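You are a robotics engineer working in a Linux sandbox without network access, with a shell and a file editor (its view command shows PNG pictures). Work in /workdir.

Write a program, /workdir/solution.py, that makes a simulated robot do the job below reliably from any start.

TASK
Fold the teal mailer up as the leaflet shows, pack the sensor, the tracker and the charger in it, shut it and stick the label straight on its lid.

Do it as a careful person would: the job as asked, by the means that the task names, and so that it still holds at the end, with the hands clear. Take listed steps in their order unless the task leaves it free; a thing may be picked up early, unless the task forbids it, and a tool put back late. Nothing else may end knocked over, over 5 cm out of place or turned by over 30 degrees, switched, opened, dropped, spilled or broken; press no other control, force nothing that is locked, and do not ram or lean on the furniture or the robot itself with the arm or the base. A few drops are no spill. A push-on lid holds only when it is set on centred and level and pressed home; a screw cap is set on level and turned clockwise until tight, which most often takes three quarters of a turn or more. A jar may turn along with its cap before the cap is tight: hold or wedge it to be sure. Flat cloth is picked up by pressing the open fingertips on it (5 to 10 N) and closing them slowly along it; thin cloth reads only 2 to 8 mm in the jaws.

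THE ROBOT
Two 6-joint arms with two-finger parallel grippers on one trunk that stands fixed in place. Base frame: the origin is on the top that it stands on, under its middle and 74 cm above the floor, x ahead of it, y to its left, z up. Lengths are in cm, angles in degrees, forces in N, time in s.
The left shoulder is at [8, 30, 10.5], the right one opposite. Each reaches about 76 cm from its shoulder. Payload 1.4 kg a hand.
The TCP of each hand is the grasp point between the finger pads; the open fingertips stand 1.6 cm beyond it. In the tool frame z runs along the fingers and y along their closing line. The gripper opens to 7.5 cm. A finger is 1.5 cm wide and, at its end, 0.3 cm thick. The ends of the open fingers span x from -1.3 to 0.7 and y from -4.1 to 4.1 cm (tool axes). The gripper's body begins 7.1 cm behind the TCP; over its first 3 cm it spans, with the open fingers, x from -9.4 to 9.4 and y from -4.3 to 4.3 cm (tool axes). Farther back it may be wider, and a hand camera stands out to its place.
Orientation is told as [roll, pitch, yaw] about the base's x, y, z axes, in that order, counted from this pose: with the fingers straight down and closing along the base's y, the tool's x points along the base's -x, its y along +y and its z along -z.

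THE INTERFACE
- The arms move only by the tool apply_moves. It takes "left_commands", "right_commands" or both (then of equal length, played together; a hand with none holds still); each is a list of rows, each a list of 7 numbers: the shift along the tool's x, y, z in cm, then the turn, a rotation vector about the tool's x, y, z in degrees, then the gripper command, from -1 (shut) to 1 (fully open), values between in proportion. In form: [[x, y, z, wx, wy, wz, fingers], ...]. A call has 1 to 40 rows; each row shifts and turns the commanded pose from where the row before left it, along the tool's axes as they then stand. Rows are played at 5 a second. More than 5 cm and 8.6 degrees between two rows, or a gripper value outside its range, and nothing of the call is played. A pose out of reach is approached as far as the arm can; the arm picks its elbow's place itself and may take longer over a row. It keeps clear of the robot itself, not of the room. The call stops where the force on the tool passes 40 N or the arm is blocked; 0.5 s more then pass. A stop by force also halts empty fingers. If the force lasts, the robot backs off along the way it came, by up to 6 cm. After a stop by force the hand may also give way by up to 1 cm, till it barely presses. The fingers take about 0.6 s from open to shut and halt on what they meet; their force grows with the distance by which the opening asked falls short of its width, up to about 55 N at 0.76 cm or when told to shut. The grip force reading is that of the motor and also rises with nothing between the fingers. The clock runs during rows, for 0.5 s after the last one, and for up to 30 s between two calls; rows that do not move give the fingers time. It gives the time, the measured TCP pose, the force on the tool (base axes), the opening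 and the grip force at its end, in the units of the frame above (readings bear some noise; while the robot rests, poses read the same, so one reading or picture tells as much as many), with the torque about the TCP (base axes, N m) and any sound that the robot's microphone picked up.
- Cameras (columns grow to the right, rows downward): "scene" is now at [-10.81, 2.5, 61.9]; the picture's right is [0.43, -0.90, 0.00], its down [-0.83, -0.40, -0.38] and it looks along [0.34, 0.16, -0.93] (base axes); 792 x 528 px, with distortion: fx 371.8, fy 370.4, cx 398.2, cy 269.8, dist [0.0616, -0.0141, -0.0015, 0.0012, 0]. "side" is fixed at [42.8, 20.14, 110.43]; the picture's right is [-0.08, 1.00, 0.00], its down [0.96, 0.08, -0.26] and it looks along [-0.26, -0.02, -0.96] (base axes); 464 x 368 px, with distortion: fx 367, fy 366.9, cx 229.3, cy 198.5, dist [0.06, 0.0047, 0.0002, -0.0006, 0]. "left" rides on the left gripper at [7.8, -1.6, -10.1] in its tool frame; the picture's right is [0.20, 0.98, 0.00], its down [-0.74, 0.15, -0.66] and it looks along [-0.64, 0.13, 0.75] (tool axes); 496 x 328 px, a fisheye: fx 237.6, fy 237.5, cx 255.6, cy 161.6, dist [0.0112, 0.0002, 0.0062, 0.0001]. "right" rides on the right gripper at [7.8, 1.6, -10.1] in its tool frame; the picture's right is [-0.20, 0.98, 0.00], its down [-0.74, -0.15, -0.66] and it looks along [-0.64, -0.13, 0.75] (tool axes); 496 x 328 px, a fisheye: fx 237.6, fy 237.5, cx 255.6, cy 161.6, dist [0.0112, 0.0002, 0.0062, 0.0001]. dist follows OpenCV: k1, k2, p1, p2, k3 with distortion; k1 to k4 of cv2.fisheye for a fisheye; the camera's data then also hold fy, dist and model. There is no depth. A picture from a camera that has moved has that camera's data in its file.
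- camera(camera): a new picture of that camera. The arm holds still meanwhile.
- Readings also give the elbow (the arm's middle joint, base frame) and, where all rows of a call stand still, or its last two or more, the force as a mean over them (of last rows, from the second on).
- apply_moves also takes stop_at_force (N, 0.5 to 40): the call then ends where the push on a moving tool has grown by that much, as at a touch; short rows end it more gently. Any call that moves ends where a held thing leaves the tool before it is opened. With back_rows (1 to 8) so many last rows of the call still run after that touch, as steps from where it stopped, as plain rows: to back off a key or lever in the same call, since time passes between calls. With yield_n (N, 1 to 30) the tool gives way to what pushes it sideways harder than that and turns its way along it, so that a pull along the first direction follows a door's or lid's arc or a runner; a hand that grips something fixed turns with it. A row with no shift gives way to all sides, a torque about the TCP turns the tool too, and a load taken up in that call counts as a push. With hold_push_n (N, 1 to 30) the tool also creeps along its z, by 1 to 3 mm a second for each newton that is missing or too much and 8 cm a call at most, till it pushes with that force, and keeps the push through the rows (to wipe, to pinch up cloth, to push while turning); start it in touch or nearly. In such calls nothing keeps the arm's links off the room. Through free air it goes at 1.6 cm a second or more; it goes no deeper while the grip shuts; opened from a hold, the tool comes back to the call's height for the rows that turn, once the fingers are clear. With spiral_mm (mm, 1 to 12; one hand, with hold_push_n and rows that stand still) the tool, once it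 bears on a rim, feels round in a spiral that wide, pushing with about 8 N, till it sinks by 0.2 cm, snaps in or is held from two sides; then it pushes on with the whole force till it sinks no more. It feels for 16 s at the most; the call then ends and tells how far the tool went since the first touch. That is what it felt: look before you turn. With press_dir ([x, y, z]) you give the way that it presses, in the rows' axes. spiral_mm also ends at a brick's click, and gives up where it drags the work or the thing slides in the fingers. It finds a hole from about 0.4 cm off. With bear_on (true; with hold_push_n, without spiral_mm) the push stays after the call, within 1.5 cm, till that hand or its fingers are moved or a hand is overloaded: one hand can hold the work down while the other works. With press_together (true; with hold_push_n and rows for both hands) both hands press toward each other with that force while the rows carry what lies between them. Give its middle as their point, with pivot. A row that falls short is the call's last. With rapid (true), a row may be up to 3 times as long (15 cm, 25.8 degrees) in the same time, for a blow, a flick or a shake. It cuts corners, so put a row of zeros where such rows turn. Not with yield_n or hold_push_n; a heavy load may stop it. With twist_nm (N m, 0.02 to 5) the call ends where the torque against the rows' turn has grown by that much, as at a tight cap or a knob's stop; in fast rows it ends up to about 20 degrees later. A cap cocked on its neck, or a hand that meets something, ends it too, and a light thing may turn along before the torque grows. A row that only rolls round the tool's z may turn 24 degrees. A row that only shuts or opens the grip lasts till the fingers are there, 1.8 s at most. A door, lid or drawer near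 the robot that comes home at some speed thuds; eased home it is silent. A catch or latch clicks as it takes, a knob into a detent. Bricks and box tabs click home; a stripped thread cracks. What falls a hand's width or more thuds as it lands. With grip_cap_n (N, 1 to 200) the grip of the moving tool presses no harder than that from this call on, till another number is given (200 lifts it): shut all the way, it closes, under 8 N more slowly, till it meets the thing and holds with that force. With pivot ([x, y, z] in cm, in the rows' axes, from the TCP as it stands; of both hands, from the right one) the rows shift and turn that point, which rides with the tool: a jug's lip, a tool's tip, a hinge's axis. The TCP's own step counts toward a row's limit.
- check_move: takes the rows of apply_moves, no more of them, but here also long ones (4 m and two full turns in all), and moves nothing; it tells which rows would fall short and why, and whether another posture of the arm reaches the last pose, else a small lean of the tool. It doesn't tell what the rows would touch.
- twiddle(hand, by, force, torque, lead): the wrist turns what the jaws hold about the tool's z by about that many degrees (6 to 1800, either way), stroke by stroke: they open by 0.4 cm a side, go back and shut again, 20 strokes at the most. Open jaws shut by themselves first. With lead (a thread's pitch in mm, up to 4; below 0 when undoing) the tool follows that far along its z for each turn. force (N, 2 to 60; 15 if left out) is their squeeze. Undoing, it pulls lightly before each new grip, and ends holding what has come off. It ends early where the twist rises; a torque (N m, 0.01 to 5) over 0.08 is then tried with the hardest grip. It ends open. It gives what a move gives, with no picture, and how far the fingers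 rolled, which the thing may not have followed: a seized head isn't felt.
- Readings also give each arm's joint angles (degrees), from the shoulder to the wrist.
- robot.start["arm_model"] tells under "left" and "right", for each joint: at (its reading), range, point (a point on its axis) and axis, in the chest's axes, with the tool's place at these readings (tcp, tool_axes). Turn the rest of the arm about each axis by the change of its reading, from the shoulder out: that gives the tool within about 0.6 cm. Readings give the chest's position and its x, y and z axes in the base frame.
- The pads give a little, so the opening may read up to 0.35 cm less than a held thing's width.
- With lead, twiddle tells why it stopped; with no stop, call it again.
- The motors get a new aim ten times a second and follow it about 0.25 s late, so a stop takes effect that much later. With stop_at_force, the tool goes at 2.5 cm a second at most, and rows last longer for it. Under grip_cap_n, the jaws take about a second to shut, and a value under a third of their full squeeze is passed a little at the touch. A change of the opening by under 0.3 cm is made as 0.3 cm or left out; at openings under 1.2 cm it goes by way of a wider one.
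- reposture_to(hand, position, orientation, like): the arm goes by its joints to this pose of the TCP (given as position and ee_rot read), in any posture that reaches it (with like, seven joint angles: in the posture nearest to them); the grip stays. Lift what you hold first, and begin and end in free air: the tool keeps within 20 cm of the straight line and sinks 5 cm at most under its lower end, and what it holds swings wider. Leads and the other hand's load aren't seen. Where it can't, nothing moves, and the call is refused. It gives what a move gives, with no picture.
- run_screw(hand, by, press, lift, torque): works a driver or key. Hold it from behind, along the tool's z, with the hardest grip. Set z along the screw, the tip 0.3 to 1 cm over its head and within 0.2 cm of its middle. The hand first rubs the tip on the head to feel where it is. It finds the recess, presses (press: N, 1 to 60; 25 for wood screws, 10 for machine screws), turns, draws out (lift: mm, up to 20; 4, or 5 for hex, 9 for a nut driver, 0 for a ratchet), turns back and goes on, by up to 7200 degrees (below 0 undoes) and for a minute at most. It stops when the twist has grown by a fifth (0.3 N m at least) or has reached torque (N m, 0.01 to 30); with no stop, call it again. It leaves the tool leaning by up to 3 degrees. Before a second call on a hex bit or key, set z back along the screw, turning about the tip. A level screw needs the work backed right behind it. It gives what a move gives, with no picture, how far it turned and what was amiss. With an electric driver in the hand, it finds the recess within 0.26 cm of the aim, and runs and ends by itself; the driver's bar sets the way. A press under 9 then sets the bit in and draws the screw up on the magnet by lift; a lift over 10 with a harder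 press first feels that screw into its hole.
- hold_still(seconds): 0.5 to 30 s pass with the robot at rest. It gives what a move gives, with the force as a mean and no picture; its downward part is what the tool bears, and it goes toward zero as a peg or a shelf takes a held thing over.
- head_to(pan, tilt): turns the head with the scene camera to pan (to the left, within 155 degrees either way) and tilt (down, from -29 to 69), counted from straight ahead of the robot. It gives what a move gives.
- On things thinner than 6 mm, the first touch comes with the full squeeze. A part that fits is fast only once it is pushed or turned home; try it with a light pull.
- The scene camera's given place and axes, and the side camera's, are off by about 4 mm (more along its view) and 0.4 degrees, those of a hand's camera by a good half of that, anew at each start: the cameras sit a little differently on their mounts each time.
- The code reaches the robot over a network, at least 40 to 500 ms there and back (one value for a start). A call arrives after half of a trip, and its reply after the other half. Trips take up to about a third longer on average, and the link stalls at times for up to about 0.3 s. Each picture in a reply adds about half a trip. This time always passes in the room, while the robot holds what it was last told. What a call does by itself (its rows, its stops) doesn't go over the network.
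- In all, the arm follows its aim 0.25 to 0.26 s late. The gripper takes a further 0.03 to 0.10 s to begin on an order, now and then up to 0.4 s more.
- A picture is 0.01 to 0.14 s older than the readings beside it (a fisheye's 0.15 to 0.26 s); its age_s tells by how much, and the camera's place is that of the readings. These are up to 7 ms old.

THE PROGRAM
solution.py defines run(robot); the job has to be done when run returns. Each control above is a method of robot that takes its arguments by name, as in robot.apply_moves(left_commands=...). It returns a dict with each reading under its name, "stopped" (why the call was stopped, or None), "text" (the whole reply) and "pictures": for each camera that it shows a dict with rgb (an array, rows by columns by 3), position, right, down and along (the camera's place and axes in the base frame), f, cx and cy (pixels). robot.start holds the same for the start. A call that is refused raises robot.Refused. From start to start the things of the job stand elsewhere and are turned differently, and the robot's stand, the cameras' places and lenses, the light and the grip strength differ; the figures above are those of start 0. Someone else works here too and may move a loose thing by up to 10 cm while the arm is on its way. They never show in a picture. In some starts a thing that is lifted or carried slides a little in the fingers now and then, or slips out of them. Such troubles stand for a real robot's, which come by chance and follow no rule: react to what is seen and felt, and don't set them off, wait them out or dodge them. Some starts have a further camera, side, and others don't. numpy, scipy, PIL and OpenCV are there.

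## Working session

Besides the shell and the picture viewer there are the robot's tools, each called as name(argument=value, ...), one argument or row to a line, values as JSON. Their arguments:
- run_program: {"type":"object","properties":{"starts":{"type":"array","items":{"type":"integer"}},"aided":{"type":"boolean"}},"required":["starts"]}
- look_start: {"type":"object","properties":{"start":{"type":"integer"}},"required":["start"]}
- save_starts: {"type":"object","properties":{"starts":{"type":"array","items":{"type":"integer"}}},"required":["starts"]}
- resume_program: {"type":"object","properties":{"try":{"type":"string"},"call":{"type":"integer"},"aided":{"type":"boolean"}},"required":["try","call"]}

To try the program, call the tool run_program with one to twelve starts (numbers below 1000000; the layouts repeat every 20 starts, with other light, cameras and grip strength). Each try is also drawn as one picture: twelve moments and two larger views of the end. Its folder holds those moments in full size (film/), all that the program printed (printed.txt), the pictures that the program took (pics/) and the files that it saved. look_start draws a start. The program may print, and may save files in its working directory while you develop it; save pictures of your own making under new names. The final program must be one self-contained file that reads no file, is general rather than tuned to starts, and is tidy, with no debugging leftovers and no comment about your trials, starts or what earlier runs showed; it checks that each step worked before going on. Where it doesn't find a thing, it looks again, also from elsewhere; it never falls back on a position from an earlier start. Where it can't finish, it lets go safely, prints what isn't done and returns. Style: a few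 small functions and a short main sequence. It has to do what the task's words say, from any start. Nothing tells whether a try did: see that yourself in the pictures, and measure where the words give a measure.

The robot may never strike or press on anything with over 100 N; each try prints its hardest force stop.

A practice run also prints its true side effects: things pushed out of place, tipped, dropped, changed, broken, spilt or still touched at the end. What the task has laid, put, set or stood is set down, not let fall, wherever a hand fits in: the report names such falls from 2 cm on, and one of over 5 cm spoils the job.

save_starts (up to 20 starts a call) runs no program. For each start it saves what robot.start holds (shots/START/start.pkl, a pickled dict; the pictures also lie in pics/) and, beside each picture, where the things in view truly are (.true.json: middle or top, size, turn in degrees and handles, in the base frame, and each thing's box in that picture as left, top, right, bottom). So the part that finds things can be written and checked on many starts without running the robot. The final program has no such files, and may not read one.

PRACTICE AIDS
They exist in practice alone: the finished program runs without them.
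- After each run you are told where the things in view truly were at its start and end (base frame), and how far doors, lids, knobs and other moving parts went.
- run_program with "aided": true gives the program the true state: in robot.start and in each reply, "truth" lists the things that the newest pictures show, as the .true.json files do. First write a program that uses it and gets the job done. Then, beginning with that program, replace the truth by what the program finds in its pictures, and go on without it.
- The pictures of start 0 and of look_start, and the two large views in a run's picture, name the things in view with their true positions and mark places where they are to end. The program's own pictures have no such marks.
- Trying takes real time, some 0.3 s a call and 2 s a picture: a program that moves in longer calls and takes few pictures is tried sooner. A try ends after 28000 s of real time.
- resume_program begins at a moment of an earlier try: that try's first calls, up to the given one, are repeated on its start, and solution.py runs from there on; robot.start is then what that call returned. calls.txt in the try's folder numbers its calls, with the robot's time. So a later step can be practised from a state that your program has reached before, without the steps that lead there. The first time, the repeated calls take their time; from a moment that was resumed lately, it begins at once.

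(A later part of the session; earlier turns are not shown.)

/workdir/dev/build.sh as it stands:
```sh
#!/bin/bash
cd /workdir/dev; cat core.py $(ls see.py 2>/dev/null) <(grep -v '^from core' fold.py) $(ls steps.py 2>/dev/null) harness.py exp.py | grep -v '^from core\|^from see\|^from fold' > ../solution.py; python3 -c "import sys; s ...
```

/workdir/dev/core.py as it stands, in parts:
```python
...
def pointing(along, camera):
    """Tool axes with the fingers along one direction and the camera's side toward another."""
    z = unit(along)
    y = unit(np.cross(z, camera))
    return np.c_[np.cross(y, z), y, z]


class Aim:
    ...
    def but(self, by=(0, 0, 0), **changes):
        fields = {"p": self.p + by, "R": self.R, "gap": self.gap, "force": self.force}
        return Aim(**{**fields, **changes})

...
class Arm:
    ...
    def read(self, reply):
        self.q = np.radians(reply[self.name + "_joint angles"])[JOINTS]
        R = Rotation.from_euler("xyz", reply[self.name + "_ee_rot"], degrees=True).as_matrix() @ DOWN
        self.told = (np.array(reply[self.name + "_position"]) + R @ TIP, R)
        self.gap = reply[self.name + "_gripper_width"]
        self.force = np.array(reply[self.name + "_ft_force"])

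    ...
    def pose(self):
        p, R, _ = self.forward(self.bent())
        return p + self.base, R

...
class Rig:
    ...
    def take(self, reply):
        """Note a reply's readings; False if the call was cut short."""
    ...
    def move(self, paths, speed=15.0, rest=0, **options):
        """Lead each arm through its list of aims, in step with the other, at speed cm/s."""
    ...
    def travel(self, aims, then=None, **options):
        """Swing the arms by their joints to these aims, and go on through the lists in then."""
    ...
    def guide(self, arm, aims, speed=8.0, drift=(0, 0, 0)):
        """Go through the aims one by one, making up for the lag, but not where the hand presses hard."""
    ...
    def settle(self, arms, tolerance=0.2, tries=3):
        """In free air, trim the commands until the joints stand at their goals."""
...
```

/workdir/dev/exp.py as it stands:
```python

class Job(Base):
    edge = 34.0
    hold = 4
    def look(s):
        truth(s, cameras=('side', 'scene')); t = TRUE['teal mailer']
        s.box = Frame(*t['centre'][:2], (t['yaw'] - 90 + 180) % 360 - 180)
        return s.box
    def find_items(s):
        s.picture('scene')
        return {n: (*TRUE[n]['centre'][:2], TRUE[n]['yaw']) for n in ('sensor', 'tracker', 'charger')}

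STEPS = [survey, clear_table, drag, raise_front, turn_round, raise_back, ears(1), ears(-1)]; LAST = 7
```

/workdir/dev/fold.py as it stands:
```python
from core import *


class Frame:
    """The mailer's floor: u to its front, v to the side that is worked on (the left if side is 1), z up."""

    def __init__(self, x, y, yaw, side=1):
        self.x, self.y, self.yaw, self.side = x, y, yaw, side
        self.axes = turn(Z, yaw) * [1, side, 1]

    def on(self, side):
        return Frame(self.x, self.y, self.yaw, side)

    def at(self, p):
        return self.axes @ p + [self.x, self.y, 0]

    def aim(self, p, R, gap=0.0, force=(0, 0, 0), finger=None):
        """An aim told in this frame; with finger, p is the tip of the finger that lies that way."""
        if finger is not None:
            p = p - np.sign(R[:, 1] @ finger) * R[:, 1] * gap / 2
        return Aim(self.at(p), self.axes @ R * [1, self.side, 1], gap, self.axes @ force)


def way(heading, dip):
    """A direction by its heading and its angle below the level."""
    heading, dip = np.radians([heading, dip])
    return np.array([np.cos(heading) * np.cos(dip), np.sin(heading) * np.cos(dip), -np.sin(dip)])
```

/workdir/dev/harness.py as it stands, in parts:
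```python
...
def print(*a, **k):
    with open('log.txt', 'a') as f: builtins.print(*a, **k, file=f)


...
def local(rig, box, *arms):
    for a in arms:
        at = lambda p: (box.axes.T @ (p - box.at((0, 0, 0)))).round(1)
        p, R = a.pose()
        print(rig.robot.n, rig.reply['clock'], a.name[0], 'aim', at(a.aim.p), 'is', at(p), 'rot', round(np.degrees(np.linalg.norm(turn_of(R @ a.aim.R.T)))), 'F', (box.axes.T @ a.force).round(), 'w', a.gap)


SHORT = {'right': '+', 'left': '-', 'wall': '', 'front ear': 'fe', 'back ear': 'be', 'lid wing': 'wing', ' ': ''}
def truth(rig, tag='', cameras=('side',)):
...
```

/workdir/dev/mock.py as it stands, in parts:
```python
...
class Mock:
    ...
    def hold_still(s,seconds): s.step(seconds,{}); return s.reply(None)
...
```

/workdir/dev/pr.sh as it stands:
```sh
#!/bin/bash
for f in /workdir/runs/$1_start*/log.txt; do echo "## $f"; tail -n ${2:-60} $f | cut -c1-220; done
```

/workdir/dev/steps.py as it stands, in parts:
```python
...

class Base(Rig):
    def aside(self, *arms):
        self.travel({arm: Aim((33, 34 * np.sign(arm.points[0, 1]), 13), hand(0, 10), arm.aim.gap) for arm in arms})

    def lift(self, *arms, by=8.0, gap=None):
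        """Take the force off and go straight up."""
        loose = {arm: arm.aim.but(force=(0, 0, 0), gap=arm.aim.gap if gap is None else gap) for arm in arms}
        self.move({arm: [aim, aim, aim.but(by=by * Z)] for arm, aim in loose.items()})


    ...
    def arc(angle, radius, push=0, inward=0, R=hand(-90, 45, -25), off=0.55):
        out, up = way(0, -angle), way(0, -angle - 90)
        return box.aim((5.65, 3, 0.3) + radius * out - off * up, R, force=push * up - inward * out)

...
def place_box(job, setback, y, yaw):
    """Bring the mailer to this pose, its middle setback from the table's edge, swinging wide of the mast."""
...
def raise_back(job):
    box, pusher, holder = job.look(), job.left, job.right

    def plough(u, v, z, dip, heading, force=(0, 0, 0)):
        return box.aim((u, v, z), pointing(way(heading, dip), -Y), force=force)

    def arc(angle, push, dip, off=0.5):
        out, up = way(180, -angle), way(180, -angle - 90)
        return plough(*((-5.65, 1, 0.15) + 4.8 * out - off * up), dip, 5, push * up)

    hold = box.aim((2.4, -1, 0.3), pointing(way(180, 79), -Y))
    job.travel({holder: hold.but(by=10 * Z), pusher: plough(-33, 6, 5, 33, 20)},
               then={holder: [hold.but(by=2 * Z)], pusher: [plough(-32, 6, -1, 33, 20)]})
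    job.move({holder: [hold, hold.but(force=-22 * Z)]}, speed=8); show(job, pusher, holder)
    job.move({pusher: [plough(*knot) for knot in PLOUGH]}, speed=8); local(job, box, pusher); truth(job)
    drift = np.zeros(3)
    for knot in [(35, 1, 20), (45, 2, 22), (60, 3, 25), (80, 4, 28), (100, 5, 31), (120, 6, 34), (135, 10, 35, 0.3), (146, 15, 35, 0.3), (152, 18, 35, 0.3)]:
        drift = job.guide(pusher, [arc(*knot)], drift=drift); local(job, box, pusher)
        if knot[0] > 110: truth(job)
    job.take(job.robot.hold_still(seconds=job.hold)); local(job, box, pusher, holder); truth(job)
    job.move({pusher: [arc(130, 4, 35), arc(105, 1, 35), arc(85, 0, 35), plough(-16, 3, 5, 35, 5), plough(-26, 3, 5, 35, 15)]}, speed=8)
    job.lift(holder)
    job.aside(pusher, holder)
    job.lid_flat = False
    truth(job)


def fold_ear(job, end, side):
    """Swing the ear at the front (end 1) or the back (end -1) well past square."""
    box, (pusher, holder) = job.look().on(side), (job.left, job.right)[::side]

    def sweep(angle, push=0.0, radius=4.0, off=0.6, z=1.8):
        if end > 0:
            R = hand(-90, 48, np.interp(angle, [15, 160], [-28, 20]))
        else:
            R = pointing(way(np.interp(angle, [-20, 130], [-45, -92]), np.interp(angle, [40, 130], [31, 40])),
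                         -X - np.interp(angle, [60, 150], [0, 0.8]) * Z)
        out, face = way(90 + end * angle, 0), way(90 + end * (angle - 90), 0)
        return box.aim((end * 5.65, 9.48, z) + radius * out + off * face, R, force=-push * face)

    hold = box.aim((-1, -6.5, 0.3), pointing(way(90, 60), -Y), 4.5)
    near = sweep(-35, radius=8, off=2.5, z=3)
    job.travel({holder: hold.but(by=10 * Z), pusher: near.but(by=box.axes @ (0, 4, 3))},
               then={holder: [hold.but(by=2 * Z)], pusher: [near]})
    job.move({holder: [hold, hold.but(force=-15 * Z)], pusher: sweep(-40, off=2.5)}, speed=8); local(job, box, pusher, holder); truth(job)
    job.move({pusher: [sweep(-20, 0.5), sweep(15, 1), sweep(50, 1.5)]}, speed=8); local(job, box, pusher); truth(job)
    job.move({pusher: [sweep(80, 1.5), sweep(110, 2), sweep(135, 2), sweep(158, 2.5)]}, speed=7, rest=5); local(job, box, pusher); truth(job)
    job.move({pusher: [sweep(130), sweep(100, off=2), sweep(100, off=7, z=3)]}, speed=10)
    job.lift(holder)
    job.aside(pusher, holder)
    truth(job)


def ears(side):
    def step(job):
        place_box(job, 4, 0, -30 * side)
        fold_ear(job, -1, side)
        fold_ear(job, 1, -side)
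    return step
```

```bash
cd /workdir/dev; ./pr.sh 023 52
```

```text
## /workdir/runs/023_start11/log.txt
resumed /workdir/runs/020_start11/ck_5.mark
  T 69  box [29.5, -2.6, 0.2] -101 tilt 0 +fe -38 front 90 -fe -38
71 120.6  l aim [41.5 27.7 -1. ] err [-1.   0.9 -0.3] [2. 1. 1.] F [-1.  0.  2.] w 0.0
71 120.6  r aim [28.1 -4.8  0.3] err [-0.6 -0.8 -0.5] [-2.  1. -1.] F [-3. -2. 23.] w 0.0
72 126.7 l aim [-10.5   3.    3. ] is [-11.3   2.5   2.3] rot 1 F [-1. -4.  1.] w 0.0
  T 73  box [29.5, -2.7, 0.1] -101 tilt 0 front 80 lid 9 back 32 -fe -37 +fe -38
74 128.1 l aim [-9.9  1.   2.5] is [-10.5   1.3   1.9] rot 2 F [ 0. -4.  1.] w 0.0
75 128.9 l aim [-8.9  0.8  3.6] is [-9.5  0.3  2.9] rot 1 F [-5.  6. -0.] w 0.0
76 129.7 l aim [-7.9  1.3  4.7] is [-8.7  0.4  3.4] rot 2 F [-6. -1. -5.] w 0.0
77 130.7 l aim [-6.3  1.7  5.9] is [-6.7  0.5  4.4] rot 2 F [-4. -2. -5.] w 0.0
78 131.5 l aim [-4.8  2.   6.3] is [-5.1  0.6  4.6] rot 3 F [-5. -2. -5.] w 0.0
79 132.6 l aim [-3.3  2.3  6.2] is [-4.2  0.6  4.5] rot 4 F [-9. -7.  1.] w 0.0
  T 80  box [29.5, -2.8, 0.1] -101 tilt 0 back 106 front 80 lid -10 -fe -37 +fe -38
81 133.7 l aim [-1.7  2.6  5.4] is [-2.7  0.6  3.7] rot 5 F [-8. -6.  5.] w 0.0
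  T 82  box [29.5, -2.8, 0.1] -101 tilt 0 back 127 front 80 lid -40 -fe -37 +fe -38
83 134.7 l aim [-1.   2.8  4.8] is [-2.1  0.7  3.1] rot 6 F [-12.  -6.  14.] w 0.0
  T 84  box [29.5, -2.8, 0.1] -101 tilt 0 back 138 front 80 lid -55 -fe -37 +be -6 -be -6 tuckflap -2
85 135.7 l aim [-0.6  3.1  4.5] is [-1.8  0.6  2.7] rot 7 F [-12.  -7.  19.] w 0.0
  T 86  box [29.5, -2.8, 0.1] -101 tilt 0 back 144 front 80 lid -62 -fe -37 +be -17 -be -17 tuckflap -3
87 140.4 l aim [-0.6  3.1  4.5] is [-1.5  0.7  2.5] rot 7 F [-11.  -5.  15.] w 0.0
87 140.4 r aim [ 2.4 -1.   0.3] is [ 3.5 -1.5 -0.2] rot 3 F [ 2. -1. 23.] w 0.0
  T 88  box [29.5, -2.9, 0.1] -102 tilt 0 back 147 front 80 lid -66 -fe -37 +be -28 -be -28 tuckflap -3
  T 92  box [29.5, -2.9, 0.2] -102 tilt 0 +fe -38 lid -35 front 80 -fe -37 -be -12 back 79
== 6 raise_back call 93 t 151.3 cpu 0
  T 95  box [29.5, -2.9, 0.2] -102 tilt 0 +fe -38 lid -35 front 80 -fe -37 -be -12 back 79
  T 97  box [29.5, -2.9, 0.2] -102 tilt 0 +fe -38 lid -35 front 80 -fe -37 -be -12 back 79
grip right 0 [ 0.    0.17 -0.98] 5 5
100 162.0  r aim [34.9 -2.8  3. ] err [ 0.2 -0.5  0.4] [-0. -1. -1.] F [ 2. -0.  3.] w 0.22
  T 104  box [30.5, -0.2, 0.2] -32 tilt 0 +be -10 -fe -37
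  T 106  box [30.5, -0.2, 0.2] -32 tilt 0 +be -10 -fe -37
108 173.4 l aim [-10.1  10.9   1.8] is [-11.1  11.    1.3] rot 1 F [ 2.  5. -1.] w 0.0
108 173.4 r aim [-1.  -6.5  0.3] is [-1.2 -7.4  0.1] rot 2 F [ 0. -2. 21.] w 4.5
  T 109  box [30.5, -0.2, 0.2] -32 tilt 0 +be -10 -be -10 -fe -37 back 74 front 91
110 175.6 l aim [-3.  12.5  1.8] is [-3.5 12.9  1. ] rot 2 F [-4. -3.  0.] w 0.0
  T 111  box [30.5, -0.2, 0.2] -32 tilt 0 +be 42 -be -10 -fe -37 back 74 front 91
112 179.0 l aim [-3.6  6.   1.8] is [-4.9  5.8  1.3] rot 2 F [5. 2. 0.] w 0.0
  T 113  box [30.4, -0.1, 0.2] -31 tilt 0 +be 172 -be -10 back 64 -fe -37 front 91
     ? IK left 0.5 [  7.  48.  70.  81.  40. -46.]
  T 117  box [30.4, -0.1, 0.2] -31 tilt 0 -fe -37 +be 93
  T 119  box [30.4, -0.1, 0.2] -31 tilt 0 -fe -37 +be 93
121 195.0 r aim [10.1 10.9  1.8] is [10.  11.4  2.1] rot 1 F [4. 0. 1.] w 0.0
121 195.0 l aim [-1.  -6.5  0.3] is [-2.2 -6.6  0.4] rot 1 F [-2. -1. 25.] w 4.5
  T 122  box [30.5, 0.1, 0.2] -32 tilt 1 -fe -37 +be 58 back 64 +fe -38 front 91
123 197.2 r aim [ 3.  12.5  1.8] is [ 2.1 12.9  2.4] rot 1 F [2. 0. 2.] w 0.0
  T 124  box [30.5, 0.1, 0.2] -32 tilt 1 -fe 47 +be 58 back 64 +fe -38 -be -10
125 200.5 r aim [3.6 6.  1.8] is [4.3 6.3 2.1] rot 3 F [-1.  5. -0.] w 0.0
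  T 126  box [30.5, 0.0, 0.2] -32 tilt 1 -fe 153 +be 57 front 80 back 64 +fe -38 -be -10
  T 130  box [30.5, 0.0, 0.2] -32 tilt 0 +be 74 -fe 81
== 7 step call 131 t 211.1 cpu 1
```

```bash
cd /workdir/dev
python3 - <<'EOF'
s=open('steps.py').read()
a=s.index("    drift = np.zeros(3)\n    for knot in"); b=s.index("    job.move({pusher: [arc(130, 4, 35)")
s=s[:a]+'''    drift = job.guide(pusher, [arc(*knot) for knot in [(35, 1, 20), (45, 2, 22), (60, 3, 25), (80, 4, 28), (100, 5, 31), (120, 6, 34), (135, 10, 35, 0.3), (146, 15, 35, 0.3)]])
    for push in (18, 20, 22, 23, 24, 24):
        drift = job.guide(pusher, [arc(155, push, 35, 0.3)], drift=drift); local(job, box, pusher); truth(job)
        u, _, z = box.axes.T @ (pusher.pose()[0] - box.at((-5.65, 0, 0.6)))
        print('angle', np.degrees(np.arctan2(z, -u)))
        if np.degrees(np.arctan2(z, -u)) > 160:
            break
    job.take(job.robot.hold_still(seconds=job.hold)); local(job, box, pusher, holder); truth(job)
'''+s[b:]
s=s.replace("hold = box.aim((-1, -6.5, 0.3), pointing(way(90, 60), -Y), 4.5)","hold = floor_hold(box)")
s=s.replace("def fold_ear(job","def floor_hold(box):\n    return box.aim((-0.5, -4.5, 0.3), pointing(way(90, 68), -Y), 4)\n\n\ndef fold_ear(job")
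s=s.replace("sweep(158, 2.5)]","sweep(155 if end < 0 else 162, 2.5)]")
s+='''

def roll_side(job, side):
    """Lift a side flap from below, lay it over the ears and squeeze its tabs into the floor."""
    box, (worker, holder) = job.look().on(side), (job.left, job.right)[::side]

    def at(u, v, z, dip, gap=0.0):
        return box.aim((u, v, z), pointing(way(-90, dip), -X), gap, finger=-Y)

    hold = floor_hold(box)
    job.travel({holder: hold.but(by=10 * Z), worker: at(4.3, 27, 6, 50)}, then={holder: [hold.but(by=2 * Z)], worker: [at(4.3, 26, 1, 42)]})
    job.settle([worker])
    job.move({holder: [hold, hold.but(force=-15 * Z)], worker: [at(4.3, 25.5, -2.5, 38), at(4.3, 21, -2.5, 38)]}, speed=8); local(job, box, worker, holder); truth(job)
    drift = np.zeros(3)
    for knots in ([(4.3, 20.5, 1, 38), (3.5, 19, 4.5, 42)], [(2, 16.5, 7.5, 52)], [(1, 13, 9.3, 65)], [(-0.3, 10, 9.3, 80)], [(-0.7, 7.5, 8.5, 90, 2)], [(-0.7, 5.8, 7.8, 90, 5)],
                  [(-0.7, 5, 6.5, 90, 7.5)], [(-0.7, 5, 4.8, 90, 7.5)], [(-0.7, 5.6, 3.3, 90, 6)], [(-0.7, 7, 2.2, 90, 3.6)], [(-0.7, 8.2, 2, 90, 2)], [(-0.7, 9.2, 2, 90, 0.6)]):
        drift = job.guide(worker, [at(*knot) for knot in knots], 6, drift); local(job, box, worker); truth(job)
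    job.move({worker: [at(-0.7, 8, 2, 90, 3), at(-0.7, 8, 2, 90, 3), at(-0.7, 8, 9, 90, 3)]})
    job.lift(holder)
    job.aside(worker, holder)
    truth(job, cameras=('side', 'scene'))


def to_edge(job):
    place_box(job, 2, 0, 0)


def side(side):
    return lambda job: roll_side(job, side)
'''
open('steps.py','w').write(s)
s=open('exp.py').read()
s=s.replace("ears(1), ears(-1)]; LAST = 7","ears(1), ears(-1), to_edge, side(1), side(-1)]; LAST = 10")
open('exp.py','w').write(s)
s=open('harness.py').read()
s=s.replace("'wall': '',","'wall top': 'top', 'wall': '', 'flap': '',")
open('harness.py','w').write(s)
EOF
./build.sh
```

```text
(no output)
```

resume_program(
  try="020_start11",
  call=67,
  aided=true,
)

```text
start 11: the program ran to its end; ended at 328 s after 156 calls; force stops 0; side effects: none; picture: runs/024_start11/film.png
truly, at the start (base frame, cm): teal mailer middle [25.8, 9.1, 0.2], turned 92.0 degrees; sensor middle [24.7, -21.1, 0.9], turned 88.0 degrees; teal mailer inside top [25.4, 9.1, 0.3], turned 92.0 degrees; tracker middle [13.4, -19.8, 0.9], turned 118.0 degrees; charger middle [1.3, -14.4, 0.9], turned 87.0 degrees; label middle [13.2, 53.2, 7.5], turned 119.0 degrees; teal mailer right front ear middle [34.1, 21.3, 0.2], turned to -0.0 degrees (shut 90.0, open 0.0); teal mailer right inner wall middle [25.3, 29.0, 0.2], turned to 0.0 degrees (shut 90.0, open 0.0); teal mailer right wall top middle [25.4, 25.6, 0.2], turned to 0.0 degrees (shut 90.0, open 0.0); teal mailer right outer wall middle [25.5, 22.1, 0.2], turned to -0.0 degrees (shut 90.0, open 0.0); teal mailer front wall middle [34.6, 9.3, 0.2], turned to -0.0 degrees (shut 90.0, open 0.0); teal mailer left inner wall middle [26.4, -10.8, 0.2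], turned to 0.0 degrees (shut 90.0, open 0.0); teal mailer right back ear middle [16.8, 20.8, 0.2], turned to 0.0 degrees (shut 90.0, open 0.0); teal mailer left wall top middle [26.3, -7.4, 0.2], turned to 0.0 degrees (shut 90.0, open 0.0); teal mailer left front ear middle [34.8, -2.6, 0.2], turned to -0.0 degrees (shut 90.0, open 0.0); teal mailer left outer wall middle [26.2, -3.9, 0.2], turned to -0.0 degrees (shut 90.0, open 0.0)
truly, at the end (base frame, cm): teal mailer middle [31.9, -0.4, 0.2], turned 89.0 degrees; sensor middle [28.4, -31.4, 0.9], turned 85.0 degrees; teal mailer inside top [31.5, -0.4, 0.3], turned 89.0 degrees; tracker middle [12.6, -24.3, 0.9], turned 115.0 degrees; charger middle [1.3, -14.4, 0.9], turned 87.0 degrees; label middle [13.2, 53.2, 7.5], turned 119.0 degrees; teal mailer left inner wall middle [31.6, -20.3, 0.2], turned to -0.0 degrees (shut 90.0, open 0.0); teal mailer right wall top middle [32.1, 13.5, 5.3], turned to 33.8 degrees (shut 90.0, open 0.0); teal mailer left wall top middle [31.7, -16.8, 0.2], turned to -0.0 degrees (shut 90.0, open 0.0); teal mailer right inner wall middle [32.1, 10.9, 7.3], turned to 64.6 degrees (shut 90.0, open 0.0); teal mailer right outer wall middle [32.1, 11.5, 2.6], turned to 50.2 degrees (shut 90.0, open 0.0); teal mailer left outer wall middle [31.7, -13.4, 0.2], turned to 0.2 degrees (shut 90.0, open 0.0); teal mailer right lid wing middle [20.5, 10.8, 9.4], turned to 0.1 degrees (shut 90.0, open 0.0); teal mailer left lid wing middle [20.3, -11.2, 9.4], turned to 0.9 degrees (shut 90.0, open 0.0); teal mailer right front ear middle [35.4, 9.4, 3.4], turned to 82.9 degrees (shut 90.0, open 0.0); teal mailer right back ear middle [28.2, 9.2, 3.6], turned to 89.0 degrees (shut 90.0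, open 0.0)
truly, parts that move: teal mailer right front ear turns from 90 (shut) to 0 (open) degrees: -0 at the start, -38.2 to 152 on the way, 82.9 at the end; teal mailer right inner wall turns from 90 (shut) to 0 (open) degrees: 0 at the start, -0.1 to 123.5 on the way, 64.6 at the end; teal mailer right wall top turns from 90 (shut) to 0 (open) degrees: 0 at the start, 0 to 68.7 on the way, 33.8 at the end; teal mailer right outer wall turns from 90 (shut) to 0 (open) degrees: -0 at the start, -0.5 to 90.8 on the way, 50.2 at the end; teal mailer front wall turns from 90 (shut) to 0 (open) degrees: -0 at the start, -0 to 92.4 on the way, 85.5 at the end; teal mailer left inner wall turns from 90 (shut) to 0 (open) degrees: 0 at the start, 0 to 0 on the way, -0 at the end; teal mailer right back ear turns from 90 (shut) to 0 (open) degrees: 0 at the start, -74.7 to 172 on the way, 89 at the end; teal mailer left wall top turns from 90 (shut) to 0 (open) degrees: 0 at the start, 0 to 0 on the way, -0 at the end
```

```bash
cd /workdir/dev; ./pr.sh 024 152 | tail -n +7 | grep -v '^grip' | awk '!s[substr($0,9)]++' | cut -c1-170
```

```text
  T 73  box [29.5, -2.7, 0.1] -101 tilt 0 front 81 lid 9 back 32 -fe -38 +fe -38
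82 135.2 l aim [-0.5  3.2  4.3] is [-1.7  0.7  2.7] rot 7 F [-12.  -5.  20.] w 0.0
  T 83  box [29.5, -2.8, 0.1] -101 tilt 0 back 145 front 81 lid -63 -fe -38 +be -20 -be -20 tuck -3
angle 152.2444527829749
84 136.2 l aim [-0.4  3.5  4.3] is [-1.6  0.7  2.4] rot 8 F [-12.  -7.  20.] w 0.0
  T 85  box [29.5, -2.8, 0.1] -102 tilt 0 back 148 front 81 lid -67 -fe -38 +be -30 -be -30 tuck -3
angle 156.10959588309098
86 137.2 l aim [-0.3  3.7  4.4] is [-1.4  0.7  2.2] rot 8 F [-12.  -7.  19.] w 0.0
  T 87  box [29.5, -2.9, 0.1] -102 tilt 0 back 152 front 81 lid -71 -fe -38 +be -43 -be -43 tuck -3
angle 159.030049592716
88 138.1 l aim [-0.2  3.8  4.4] is [-1.1  0.7  1.7] rot 8 F [-10.  -3.  17.] w 0.0
  T 89  box [29.5, -2.9, 0.1] -102 tilt 0 back 159 front 81 lid -79 +be -71 -be -71 -fe -38 tuck -3
angle 166.85008771702226
90 143.1 l aim [-0.2  3.8  4.4] is [-1.   0.7  1.6] rot 8 F [-10.  -4.  18.] w 0.0
90 143.1 r aim [ 2.4 -1.   0.3] is [ 3.5 -1.4 -0.2] rot 3 F [ 2.  0. 24.] w 0.0
  T 91  box [29.5, -2.9, 0.1] -102 tilt 0 back 160 front 81 lid -80 +be -75 -be -75 -fe -38 tuck -3
  T 95  box [29.5, -2.9, 0.2] -102 tilt 0 +fe -38 lid -45 front 81 -be -41 -fe -38 back 88
== 6 raise_back call 96 t 153.9 cpu 0
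  T 100  box [29.5, -2.9, 0.2] -102 tilt 0 +fe -38 lid -45 front 81 -be -41 -fe -38 back 88
103 164.9  r aim [34.9 -2.8  3. ] err [ 0.2 -0.4  0.4] [-0. -0. -1.] F [ 1. -0.  3.] w 0.22
  T 107  box [30.4, -0.2, 0.2] -32 tilt 0 +be -32 -fe -38
111 176.1 l aim [-10.1  10.9   1.8] is [-11.2  11.    1.4] rot 1 F [ 2.  4. -1.] w 0.0
111 176.1 r aim [-0.5 -4.5  0.3] is [-0.7 -5.2  0.2] rot 2 F [ 1. -0. 20.] w 4.01
  T 112  box [30.4, -0.2, 0.2] -32 tilt 0 +be -32 back 84 -be -37 front 91 -fe -38
113 178.2 l aim [-3.  12.5  1.8] is [-3.3 13.   1.2] rot 2 F [-4. -1.  0.] w 0.0
  T 114  box [30.4, -0.2, 0.2] -32 tilt 0 +be 42 back 84 -be -37 front 91 -fe -38
115 181.6 l aim [-3.4  6.1  1.8] is [-4.5  6.   1. ] rot 2 F [ 8.  4. -0.] w 0.0
  T 116  box [30.3, -0.1, 0.2] -31 tilt 0 +be 172 back 80 -be -37 front 91 -fe -38
     ? IK left 0.5 [  7.  48.  70.  81.  40. -46.]
  T 120  box [30.3, -0.1, 0.2] -31 tilt 0 -fe -38 +be 94
124 197.4 r aim [10.1 10.9  1.8] is [10.2 11.4  2. ] rot 1 F [ 6.  0. -0.] w 0.0
124 197.4 l aim [-0.5 -4.5  0.3] is [-1.8 -4.8  0.4] rot 2 F [-1. -1. 24.] w 3.98
  T 125  box [30.3, -0.1, 0.2] -31 tilt 0 -fe -38 +be 94 back 81 front 91 +fe -38
126 199.6 r aim [ 3.  12.5  1.8] is [ 2.2 12.9  2.3] rot 1 F [3. 0. 1.] w 0.0
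  T 127  box [30.3, -0.1, 0.2] -31 tilt 0 -fe 48 +be 94 back 81 front 91 -be -37 +fe -38
128 202.9 r aim [3.8 5.9 1.8] is [4.7 6.3 1.9] rot 3 F [ 0.  5. -0.] w 0.0
  T 129  box [30.4, -0.1, 0.2] -31 tilt 0 -fe 159 +be 94 back 80 front 80 +fe -38 -be -37
  T 133  box [30.4, -0.2, 0.2] -31 tilt 0 -fe 85 +be 94
== 7 step call 134 t 213.4 cpu 1
141 225.6  r aim [34.9  2.8  3. ] err [ 0.  -0.5  0.5] [ 0. -0. -1.] F [2. 0. 3.] w 0.23
  T 145  box [29.8, -0.1, 0.2] 28 tilt 0 +fe -38 -be -37 -fe 85
149 239.0 r aim [-10.1  10.9   1.8] is [-10.5  11.1   2.1] rot 1 F [ 1.  5. -1.] w 0.0
149 239.0 l aim [-0.5 -4.5  0.3] is [-1.  -6.   0.2] rot 3 F [ 1. -1. 25.] w 4.0
  T 150  box [29.8, -0.1, 0.2] 28 tilt 0 -be -37 +be 90 back 80 front 91 +fe -38
151 241.4 r aim [-3.  12.5  1.8] is [-2.7 13.3  2. ] rot 3 F [-4. -3. -0.] w 0.0
  T 152  box [29.8, -0.1, 0.2] 28 tilt 0 -be 45 +be 90 -fe 85 back 81 front 91 +fe -38
153 244.8 r aim [-3.4  6.1  1.8] is [-4.6  5.9  2.1] rot 3 F [ 7.  3. -1.] w 0.0
  T 154  box [29.8, -0.1, 0.2] 28 tilt 0 -be 171 +be 90 back 73 -fe 85 front 91 +fe -38
  T 158  box [29.8, -0.1, 0.2] 28 tilt 0 +fe -38 -be 93 -fe 85
162 259.9 l aim [10.1 10.9  1.8] is [ 9.8 11.9  1.2] rot 2 F [ 6. -0.  0.] w 0.0
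162 259.9 r aim [-0.5 -4.5  0.3] is [-1.2 -5.   0.1] rot 2 F [-2. -1. 17.] w 4.0
  T 163  box [29.8, -0.1, 0.2] 28 tilt 0 +fe -38 -be 93 -fe 85 back 73 front 91
164 262.2 l aim [ 3.  12.5  1.8] is [ 1.6 13.5  1.5] rot 3 F [4. 0. 2.] w 0.0
  T 165  box [29.8, -0.1, 0.2] 28 tilt 0 +fe 44 -be 93 -fe 85 back 73 +be 90 front 91
166 265.6 l aim [3.8 5.9 1.8] is [4.2 6.8 1.2] rot 2 F [-1.  5.  1.] w 0.0
  T 167  box [29.9, -0.1, 0.2] 28 tilt 0 +fe 152 -be 93 -fe 85 back 73 +be 90 front 83
  T 171  box [29.9, -0.1, 0.2] 28 tilt 0 -be 93 +fe 81 -fe 85
== 8 step call 172 t 275.7 cpu 1
  T 174  box [29.9, -0.1, 0.2] 28 tilt 0 -be 93 +fe 81
179 285.7  r aim [37.6  0.   3. ] err [ 0.2 -1.1  0.4] [-1. -0. -1.] F [3. 3. 4.] w 0.23
  T 183  box [31.9, -0.4, 0.2] -1 tilt 0 -fe 85 -be 93
== 9 to_edge call 184 t 292.8 cpu 0
191 302.7 l aim [ 4.3 21.  -2.5] is [ 3.  21.2 -3.3] rot 2 F [ 4.  3. -3.] w 0.0
191 302.7 r aim [-0.5 -4.5  0.3] is [-1.1 -5.3  0.1] rot 2 F [-0. -0. 17.] w 4.03
  T 192  box [31.9, -0.4, 0.2] -1 tilt 0 -be 93 -fe 85 back 76 front 92 +fe 81
194 305.5 l aim [ 4.  18.8  5.2] is [ 3.6 18.7  4.4] rot 1 F [ 0.  1. -3.] w 0.0
  T 195  box [31.9, -0.4, 0.2] -1 tilt 0 +inner 10 -be 93 -fe 85 +top 10 back 76 +outer 26 front 89 +fe 81
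196 307.1 l aim [ 2.4 16.5  8.3] is [ 1.9 16.2  7.7] rot 1 F [-0.  1. -3.] w 0.0
  T 197  box [31.9, -0.4, 0.2] -1 tilt 0 +inner 7 -be 93 +top 8 -fe 85 back 76 +outer 48 front 86 +fe 83
198 308.6 l aim [ 1.5 13.2  9.9] is [ 0.8 12.9  9.1] rot 2 F [-0.  0. -3.] w 0.0
  T 199  box [31.9, -0.4, 0.2] -1 tilt 0 +inner 5 +top 6 -be 93 -fe 85 +outer 70 back 76 +fe 86 +be 90 front 86
200 310.0 l aim [ 0.3 10.3 10. ] is [-0.5  9.7  9.5] rot 2 F [-4.  2. -3.] w 0.0
  T 201  box [31.9, -0.4, 0.2] -1 tilt 0 +inner 4 +top 5 -be 93 -fe 85 +outer 89 +be 90 back 76 +fe 89 front 86
202 311.1 l aim [0.1 9.  9.1] is [-0.8  9.2  8.9] rot 2 F [-3.  5. -1.] w 2.02
  T 203  box [31.9, -0.4, 0.2] -1 tilt 0 +inner 11 +top 27 -be 93 -fe 85 +outer 90 +be 92 back 76 +fe 92 front 86
204 312.3 l aim [0.1 8.3 8.1] is [-1.1  9.1  7.9] rot 3 F [2. 3. 4.] w 4.95
  T 205  box [31.9, -0.4, 0.2] -1 tilt 0 +top 59 +inner 13 -be 93 -fe 85 +outer 91 +be 97 +fe 96 back 76 front 86
206 313.6 l aim [0.4 8.2 6.8] is [-1.1  9.   6.7] rot 4 F [1. 0. 5.] w 7.49
  T 207  box [31.9, -0.4, 0.2] -1 tilt 0 +top 69 +inner 26 -be 93 +outer 91 +be 100 -fe 85 +fe 96 back 77 front 85
208 314.8 l aim [0.7 8.  5. ] is [-0.7  8.3  4.7] rot 3 F [1. 1. 5.] w 7.51
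  T 209  box [31.9, -0.4, 0.2] -1 tilt 0 +top 59 +inner 58 +outer 90 +be 97 -be 93 +fe 90 -fe 85 back 77 front 86
210 315.9 l aim [0.7 8.2 3.5] is [-0.3  8.   3.3] rot 2 F [ 0. -1.  4.] w 6.01
  T 211  box [31.9, -0.4, 0.2] -1 tilt 0 +inner 72 +top 60 +outer 88 +be 89 +fe 89 -be 93 -fe 85 back 77 front 86
212 317.1 l aim [0.4 8.8 2.4] is [-0.2  8.3  2.4] rot 1 F [ 5. -6.  5.] w 3.6
  T 213  box [31.9, -0.4, 0.2] -1 tilt 0 +inner 97 +outer 90 +top 52 +be 91 +fe 90 -be 93 -fe 85 back 77 front 86
214 318.2 l aim [0.1 9.6 2.1] is [-0.2  8.9  2.3] rot 1 F [ 5. -5.  6.] w 2.2
  T 215  box [31.9, -0.4, 0.2] -1 tilt 0 +inner 113 +outer 90 +top 50 +be 89 +fe 90 -be 93 -fe 85 back 77 front 86
216 319.1 l aim [-0.3 10.1  1.9] is [-0.3  9.4  2.2] rot 1 F [ 6. -4.  7.] w 1.06
  T 217  box [31.9, -0.4, 0.2] -1 tilt 0 +inner 124 +outer 90 +top 53 +be 90 +fe 90 -be 93 -fe 85 back 78 front 86
  T 222  box [31.9, -0.4, 0.2] -1 tilt 0 +top 34 +inner 65 +outer 50 +fe 83 +be 89
== 10 <lambda> call 223 t 328.3 cpu 0
```

```bash
cd /workdir/dev
python3 - <<'EOF'
s=open('steps.py').read()
a=s.index("    drift = np.zeros(3)\n    for knots in ([(4.3, 20.5"); b=s.index("    job.move({worker: [at(-0.7, 8, 2, 90, 3)")
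s=s[:a]+'''    drift = job.guide(worker, [at(*knot) for knot in ROLL], 6); local(job, box, worker); truth(job)
    for cap in (10, 14):
        high, low = (box.aim((-0.7, 9.48, z), pointing(-Z, -X)).but(by=drift * [1, 1, 0]) for z in (3.8, 1.5))
        job.move({worker: [high.but(gap=2), high]}, rest=4, grip_cap_n=cap); local(job, box, worker); truth(job)
        job.move({worker: [low.but(force=-10 * Z), low.but(force=-2 * cap * Z)]}, speed=3, rest=2); local(job, box, worker); truth(job)
        job.move({worker: [low, low.but(gap=2)]}, grip_cap_n=200); local(job, box, worker); truth(job)
'''+s[b:]
s=s.replace("\n\nclass Base(Rig):","""ROLL = [(4.3, 20.5, 1, 38), (3.5, 19, 4.5, 42), (2, 16.5, 7.5, 52), (1, 13, 9.3, 65), (-0.3, 10, 9.3, 80), (-0.7, 7.5, 8.5, 90, 2),
        (-0.7, 5.8, 7.8, 90, 5), (-0.7, 5, 6.5, 90, 7.5), (-0.7, 5, 4.8, 90, 7.5), (-0.7, 6, 3.8, 90, 5.5), (-0.7, 7.7, 3.8, 90, 3)]


class Base(Rig):""",1)
open('steps.py','w').write(s)
EOF
./build.sh
```

```text
(no output)
```

resume_program(
  try="024_start11",
  call=184,
  aided=true,
)

```text
start 11: the program ran to its end; ended at 337 s after 38 calls; force stops 0; side effects: none; picture: runs/025_start11/film.png
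truly, at the start (base frame, cm): teal mailer middle [25.8, 9.1, 0.2], turned 92.0 degrees; sensor middle [24.7, -21.1, 0.9], turned 88.0 degrees; teal mailer inside top [25.4, 9.1, 0.3], turned 92.0 degrees; tracker middle [13.4, -19.8, 0.9], turned 118.0 degrees; charger middle [1.3, -14.4, 0.9], turned 87.0 degrees; label middle [13.2, 53.2, 7.5], turned 119.0 degrees; teal mailer right front ear middle [34.1, 21.3, 0.2], turned to -0.0 degrees (shut 90.0, open 0.0); teal mailer right inner wall middle [25.3, 29.0, 0.2], turned to 0.0 degrees (shut 90.0, open 0.0); teal mailer right wall top middle [25.4, 25.6, 0.2], turned to 0.0 degrees (shut 90.0, open 0.0); teal mailer right outer wall middle [25.5, 22.1, 0.2], turned to -0.0 degrees (shut 90.0, open 0.0); teal mailer front wall middle [34.6, 9.3, 0.2], turned to -0.0 degrees (shut 90.0, open 0.0); teal mailer left inner wall middle [26.4, -10.8, 0.2], turned to 0.0 degrees (shut 90.0, open 0.0); teal mailer right back ear middle [16.8, 20.8, 0.2], turned to 0.0 degrees (shut 90.0, open 0.0); teal mailer left wall top middle [26.3, -7.4, 0.2], turned to 0.0 degrees (shut 90.0, open 0.0); teal mailer left front ear middle [34.8, -2.6, 0.2], turned to -0.0 degrees (shut 90.0, open 0.0); teal mailer left outer wall middle [26.2, -3.9, 0.2], turned to -0.0 degrees (shut 90.0, open 0.0)
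truly, at the end (base frame, cm): teal mailer middle [30.8, -1.5, 0.2], turned 87.0 degrees; sensor middle [28.4, -31.4, 0.9], turned 85.0 degrees; teal mailer inside top [30.4, -1.5, 0.3], turned 87.0 degrees; tracker middle [12.6, -24.3, 0.9], turned 115.0 degrees; charger middle [1.3, -14.4, 0.9], turned 87.0 degrees; label middle [13.2, 53.2, 7.5], turned 119.0 degrees; teal mailer left inner wall middle [29.8, -21.4, 0.3], turned to 0.6 degrees (shut 90.0, open 0.0); teal mailer left wall top middle [30.0, -18.0, 0.2], turned to 0.8 degrees (shut 90.0, open 0.0); teal mailer right wall top middle [31.4, 12.2, 5.4], turned to 33.3 degrees (shut 90.0, open 0.0); teal mailer left outer wall middle [30.2, -14.5, 0.2], turned to 0.5 degrees (shut 90.0, open 0.0); teal mailer right inner wall middle [31.3, 9.4, 7.0], turned to 71.6 degrees (shut 90.0, open 0.0); teal mailer left front ear middle [33.9, -11.4, 3.5], turned to 84.2 degrees (shut 90.0, open 0.0); teal mailer right outer wall middle [31.3, 10.2, 2.6], turned to 51.5 degrees (shut 90.0, open 0.0); teal mailer left back ear middle [26.6, -11.0, 3.6], turned to 86.5 degrees (shut 90.0, open 0.0); teal mailer left lid wing middle [19.0, -12.0, 9.6], turned to 0.8 degrees (shut 90.0, open 0.0); teal mailer right lid wing middle [20.0, 10.0, 9.6], turned to 0.1 degrees (shut 90.0, open 0.0)
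truly, parts that move: teal mailer right front ear turns from 90 (shut) to 0 (open) degrees: -0 at the start, -38.2 to 152 on the way, 80.8 at the end; teal mailer right inner wall turns from 90 (shut) to 0 (open) degrees: 0 at the start, 0 to 123.1 on the way, 71.6 at the end; teal mailer right wall top turns from 90 (shut) to 0 (open) degrees: 0 at the start, 0 to 68.6 on the way, 33.3 at the end; teal mailer right outer wall turns from 90 (shut) to 0 (open) degrees: -0 at the start, -0.5 to 90.8 on the way, 51.5 at the end; teal mailer front wall turns from 90 (shut) to 0 (open) degrees: -0 at the start, -0 to 92.4 on the way, 82.3 at the end; teal mailer left inner wall turns from 90 (shut) to 0 (open) degrees: 0 at the start, 0 to 0.6 on the way, 0.6 at the end; teal mailer right back ear turns from 90 (shut) to 0 (open) degrees: 0 at the start, -74.7 to 172 on the way, 86.9 at the end; teal mailer left wall top turns from 90 (shut) to 0 (open) degrees: 0 at the start, 0 to 0.8 on the way, 0.8 at the end
```

```bash
cd /workdir/dev; ./pr.sh 025 152 | tail -n +4 | grep -v '^grip' | cut -c1-170
```

```text
191 302.7 l aim [ 4.3 21.  -2.5] is [ 3.1 21.2 -3.3] rot 2 F [ 4.  4. -3.] w 0.0
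191 302.7 r aim [-0.5 -4.5  0.3] is [-1.1 -5.3  0.1] rot 2 F [-0. -1. 18.] w 4.03
  T 192  box [31.9, -0.4, 0.2] -1 tilt 0 -be 93 -fe 85 back 76 front 92 +fe 81
     ! 203 316.4 stopped: stopped in row 1 (left hand): the held thing left the tool; the commanded pose is now the measured one
203 316.4 l aim [-0.3  8.5  3.8] is [-0.3  8.5  3.8] rot 0 F [1. 0. 1.] w 2.99
  T 204  box [31.9, -0.4, 0.2] -1 tilt 0 +inner 94 +top 52 +outer 90 +be 92 -be 93 +fe 90 -fe 85 back 77 front 86
205 318.5 l aim [ 0.2 10.   3.8] is [-0.2  8.9  3.8] rot 2 F [ 5. -5.  4.] w 2.2
  T 206  box [31.9, -0.4, 0.2] -1 tilt 0 +top 48 +inner 108 +outer 89 +be 89 +fe 89 -be 93 -fe 85 back 77 front 86
207 320.7 l aim [ 0.2 10.   1.5] is [-0.2  9.   0.9] rot 2 F [ 0. -0. 20.] w 2.23
  T 208  box [32.0, -0.1, 0.2] -1 tilt 0 +outer 90 +inner 118 +be 90 +fe 90 +top 48 -be 92 -fe 84 back 78 front 86
     ! 209 321.6 stopped: stopped in row 2 (left hand): the held thing left the tool; the commanded pose is now the measured one
209 321.6 l aim [-0.1  9.4  0.5] is [-0.1  9.4  0.5] rot 0 F [ 1. -1.  2.] w 2.09
  T 210  box [31.9, 0.1, 0.2] -2 tilt 0 +outer 90 +inner 120 +be 90 -be 92 +fe 90 +top 47 -fe 84 back 79 front 84
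211 324.2 l aim [ 0.2 10.   3.8] is [-0.3  9.7  2.8] rot 2 F [ 1. -0. -5.] w 1.39
  T 212  box [31.9, 0.2, 1.2] -2 tilt 6 +outer 90 +inner 123 +be 90 +fe 90 -be 92 +top 51 -fe 84 -outer 6 back 80 front 84
213 326.5 l aim [ 0.2 10.   1.5] is [-0.3  9.9  0.2] rot 2 F [-0.  1. 26.] w 0.95
  T 214  box [31.9, 0.0, 0.2] -1 tilt 3 +outer 90 +inner 121 +be 90 -be 92 +fe 90 +top 58 -fe 84 back 80 front 84
215 328.0 l aim [ 0.2 10.   1.5] is [-0.3  9.9  0.4] rot 2 F [-1.  1. -1.] w 1.96
  T 216  box [31.7, 0.6, 0.3] -3 tilt 2 +outer 90 +inner 118 +be 90 -be 90 +fe 90 +top 52 -fe 84 back 81 front 83
  T 221  box [30.8, -1.5, 0.2] -3 tilt 0 +top 33 +inner 72 -fe 84 +outer 52 -be 86
== 10 <lambda> call 222 t 337.1 cpu 0
```

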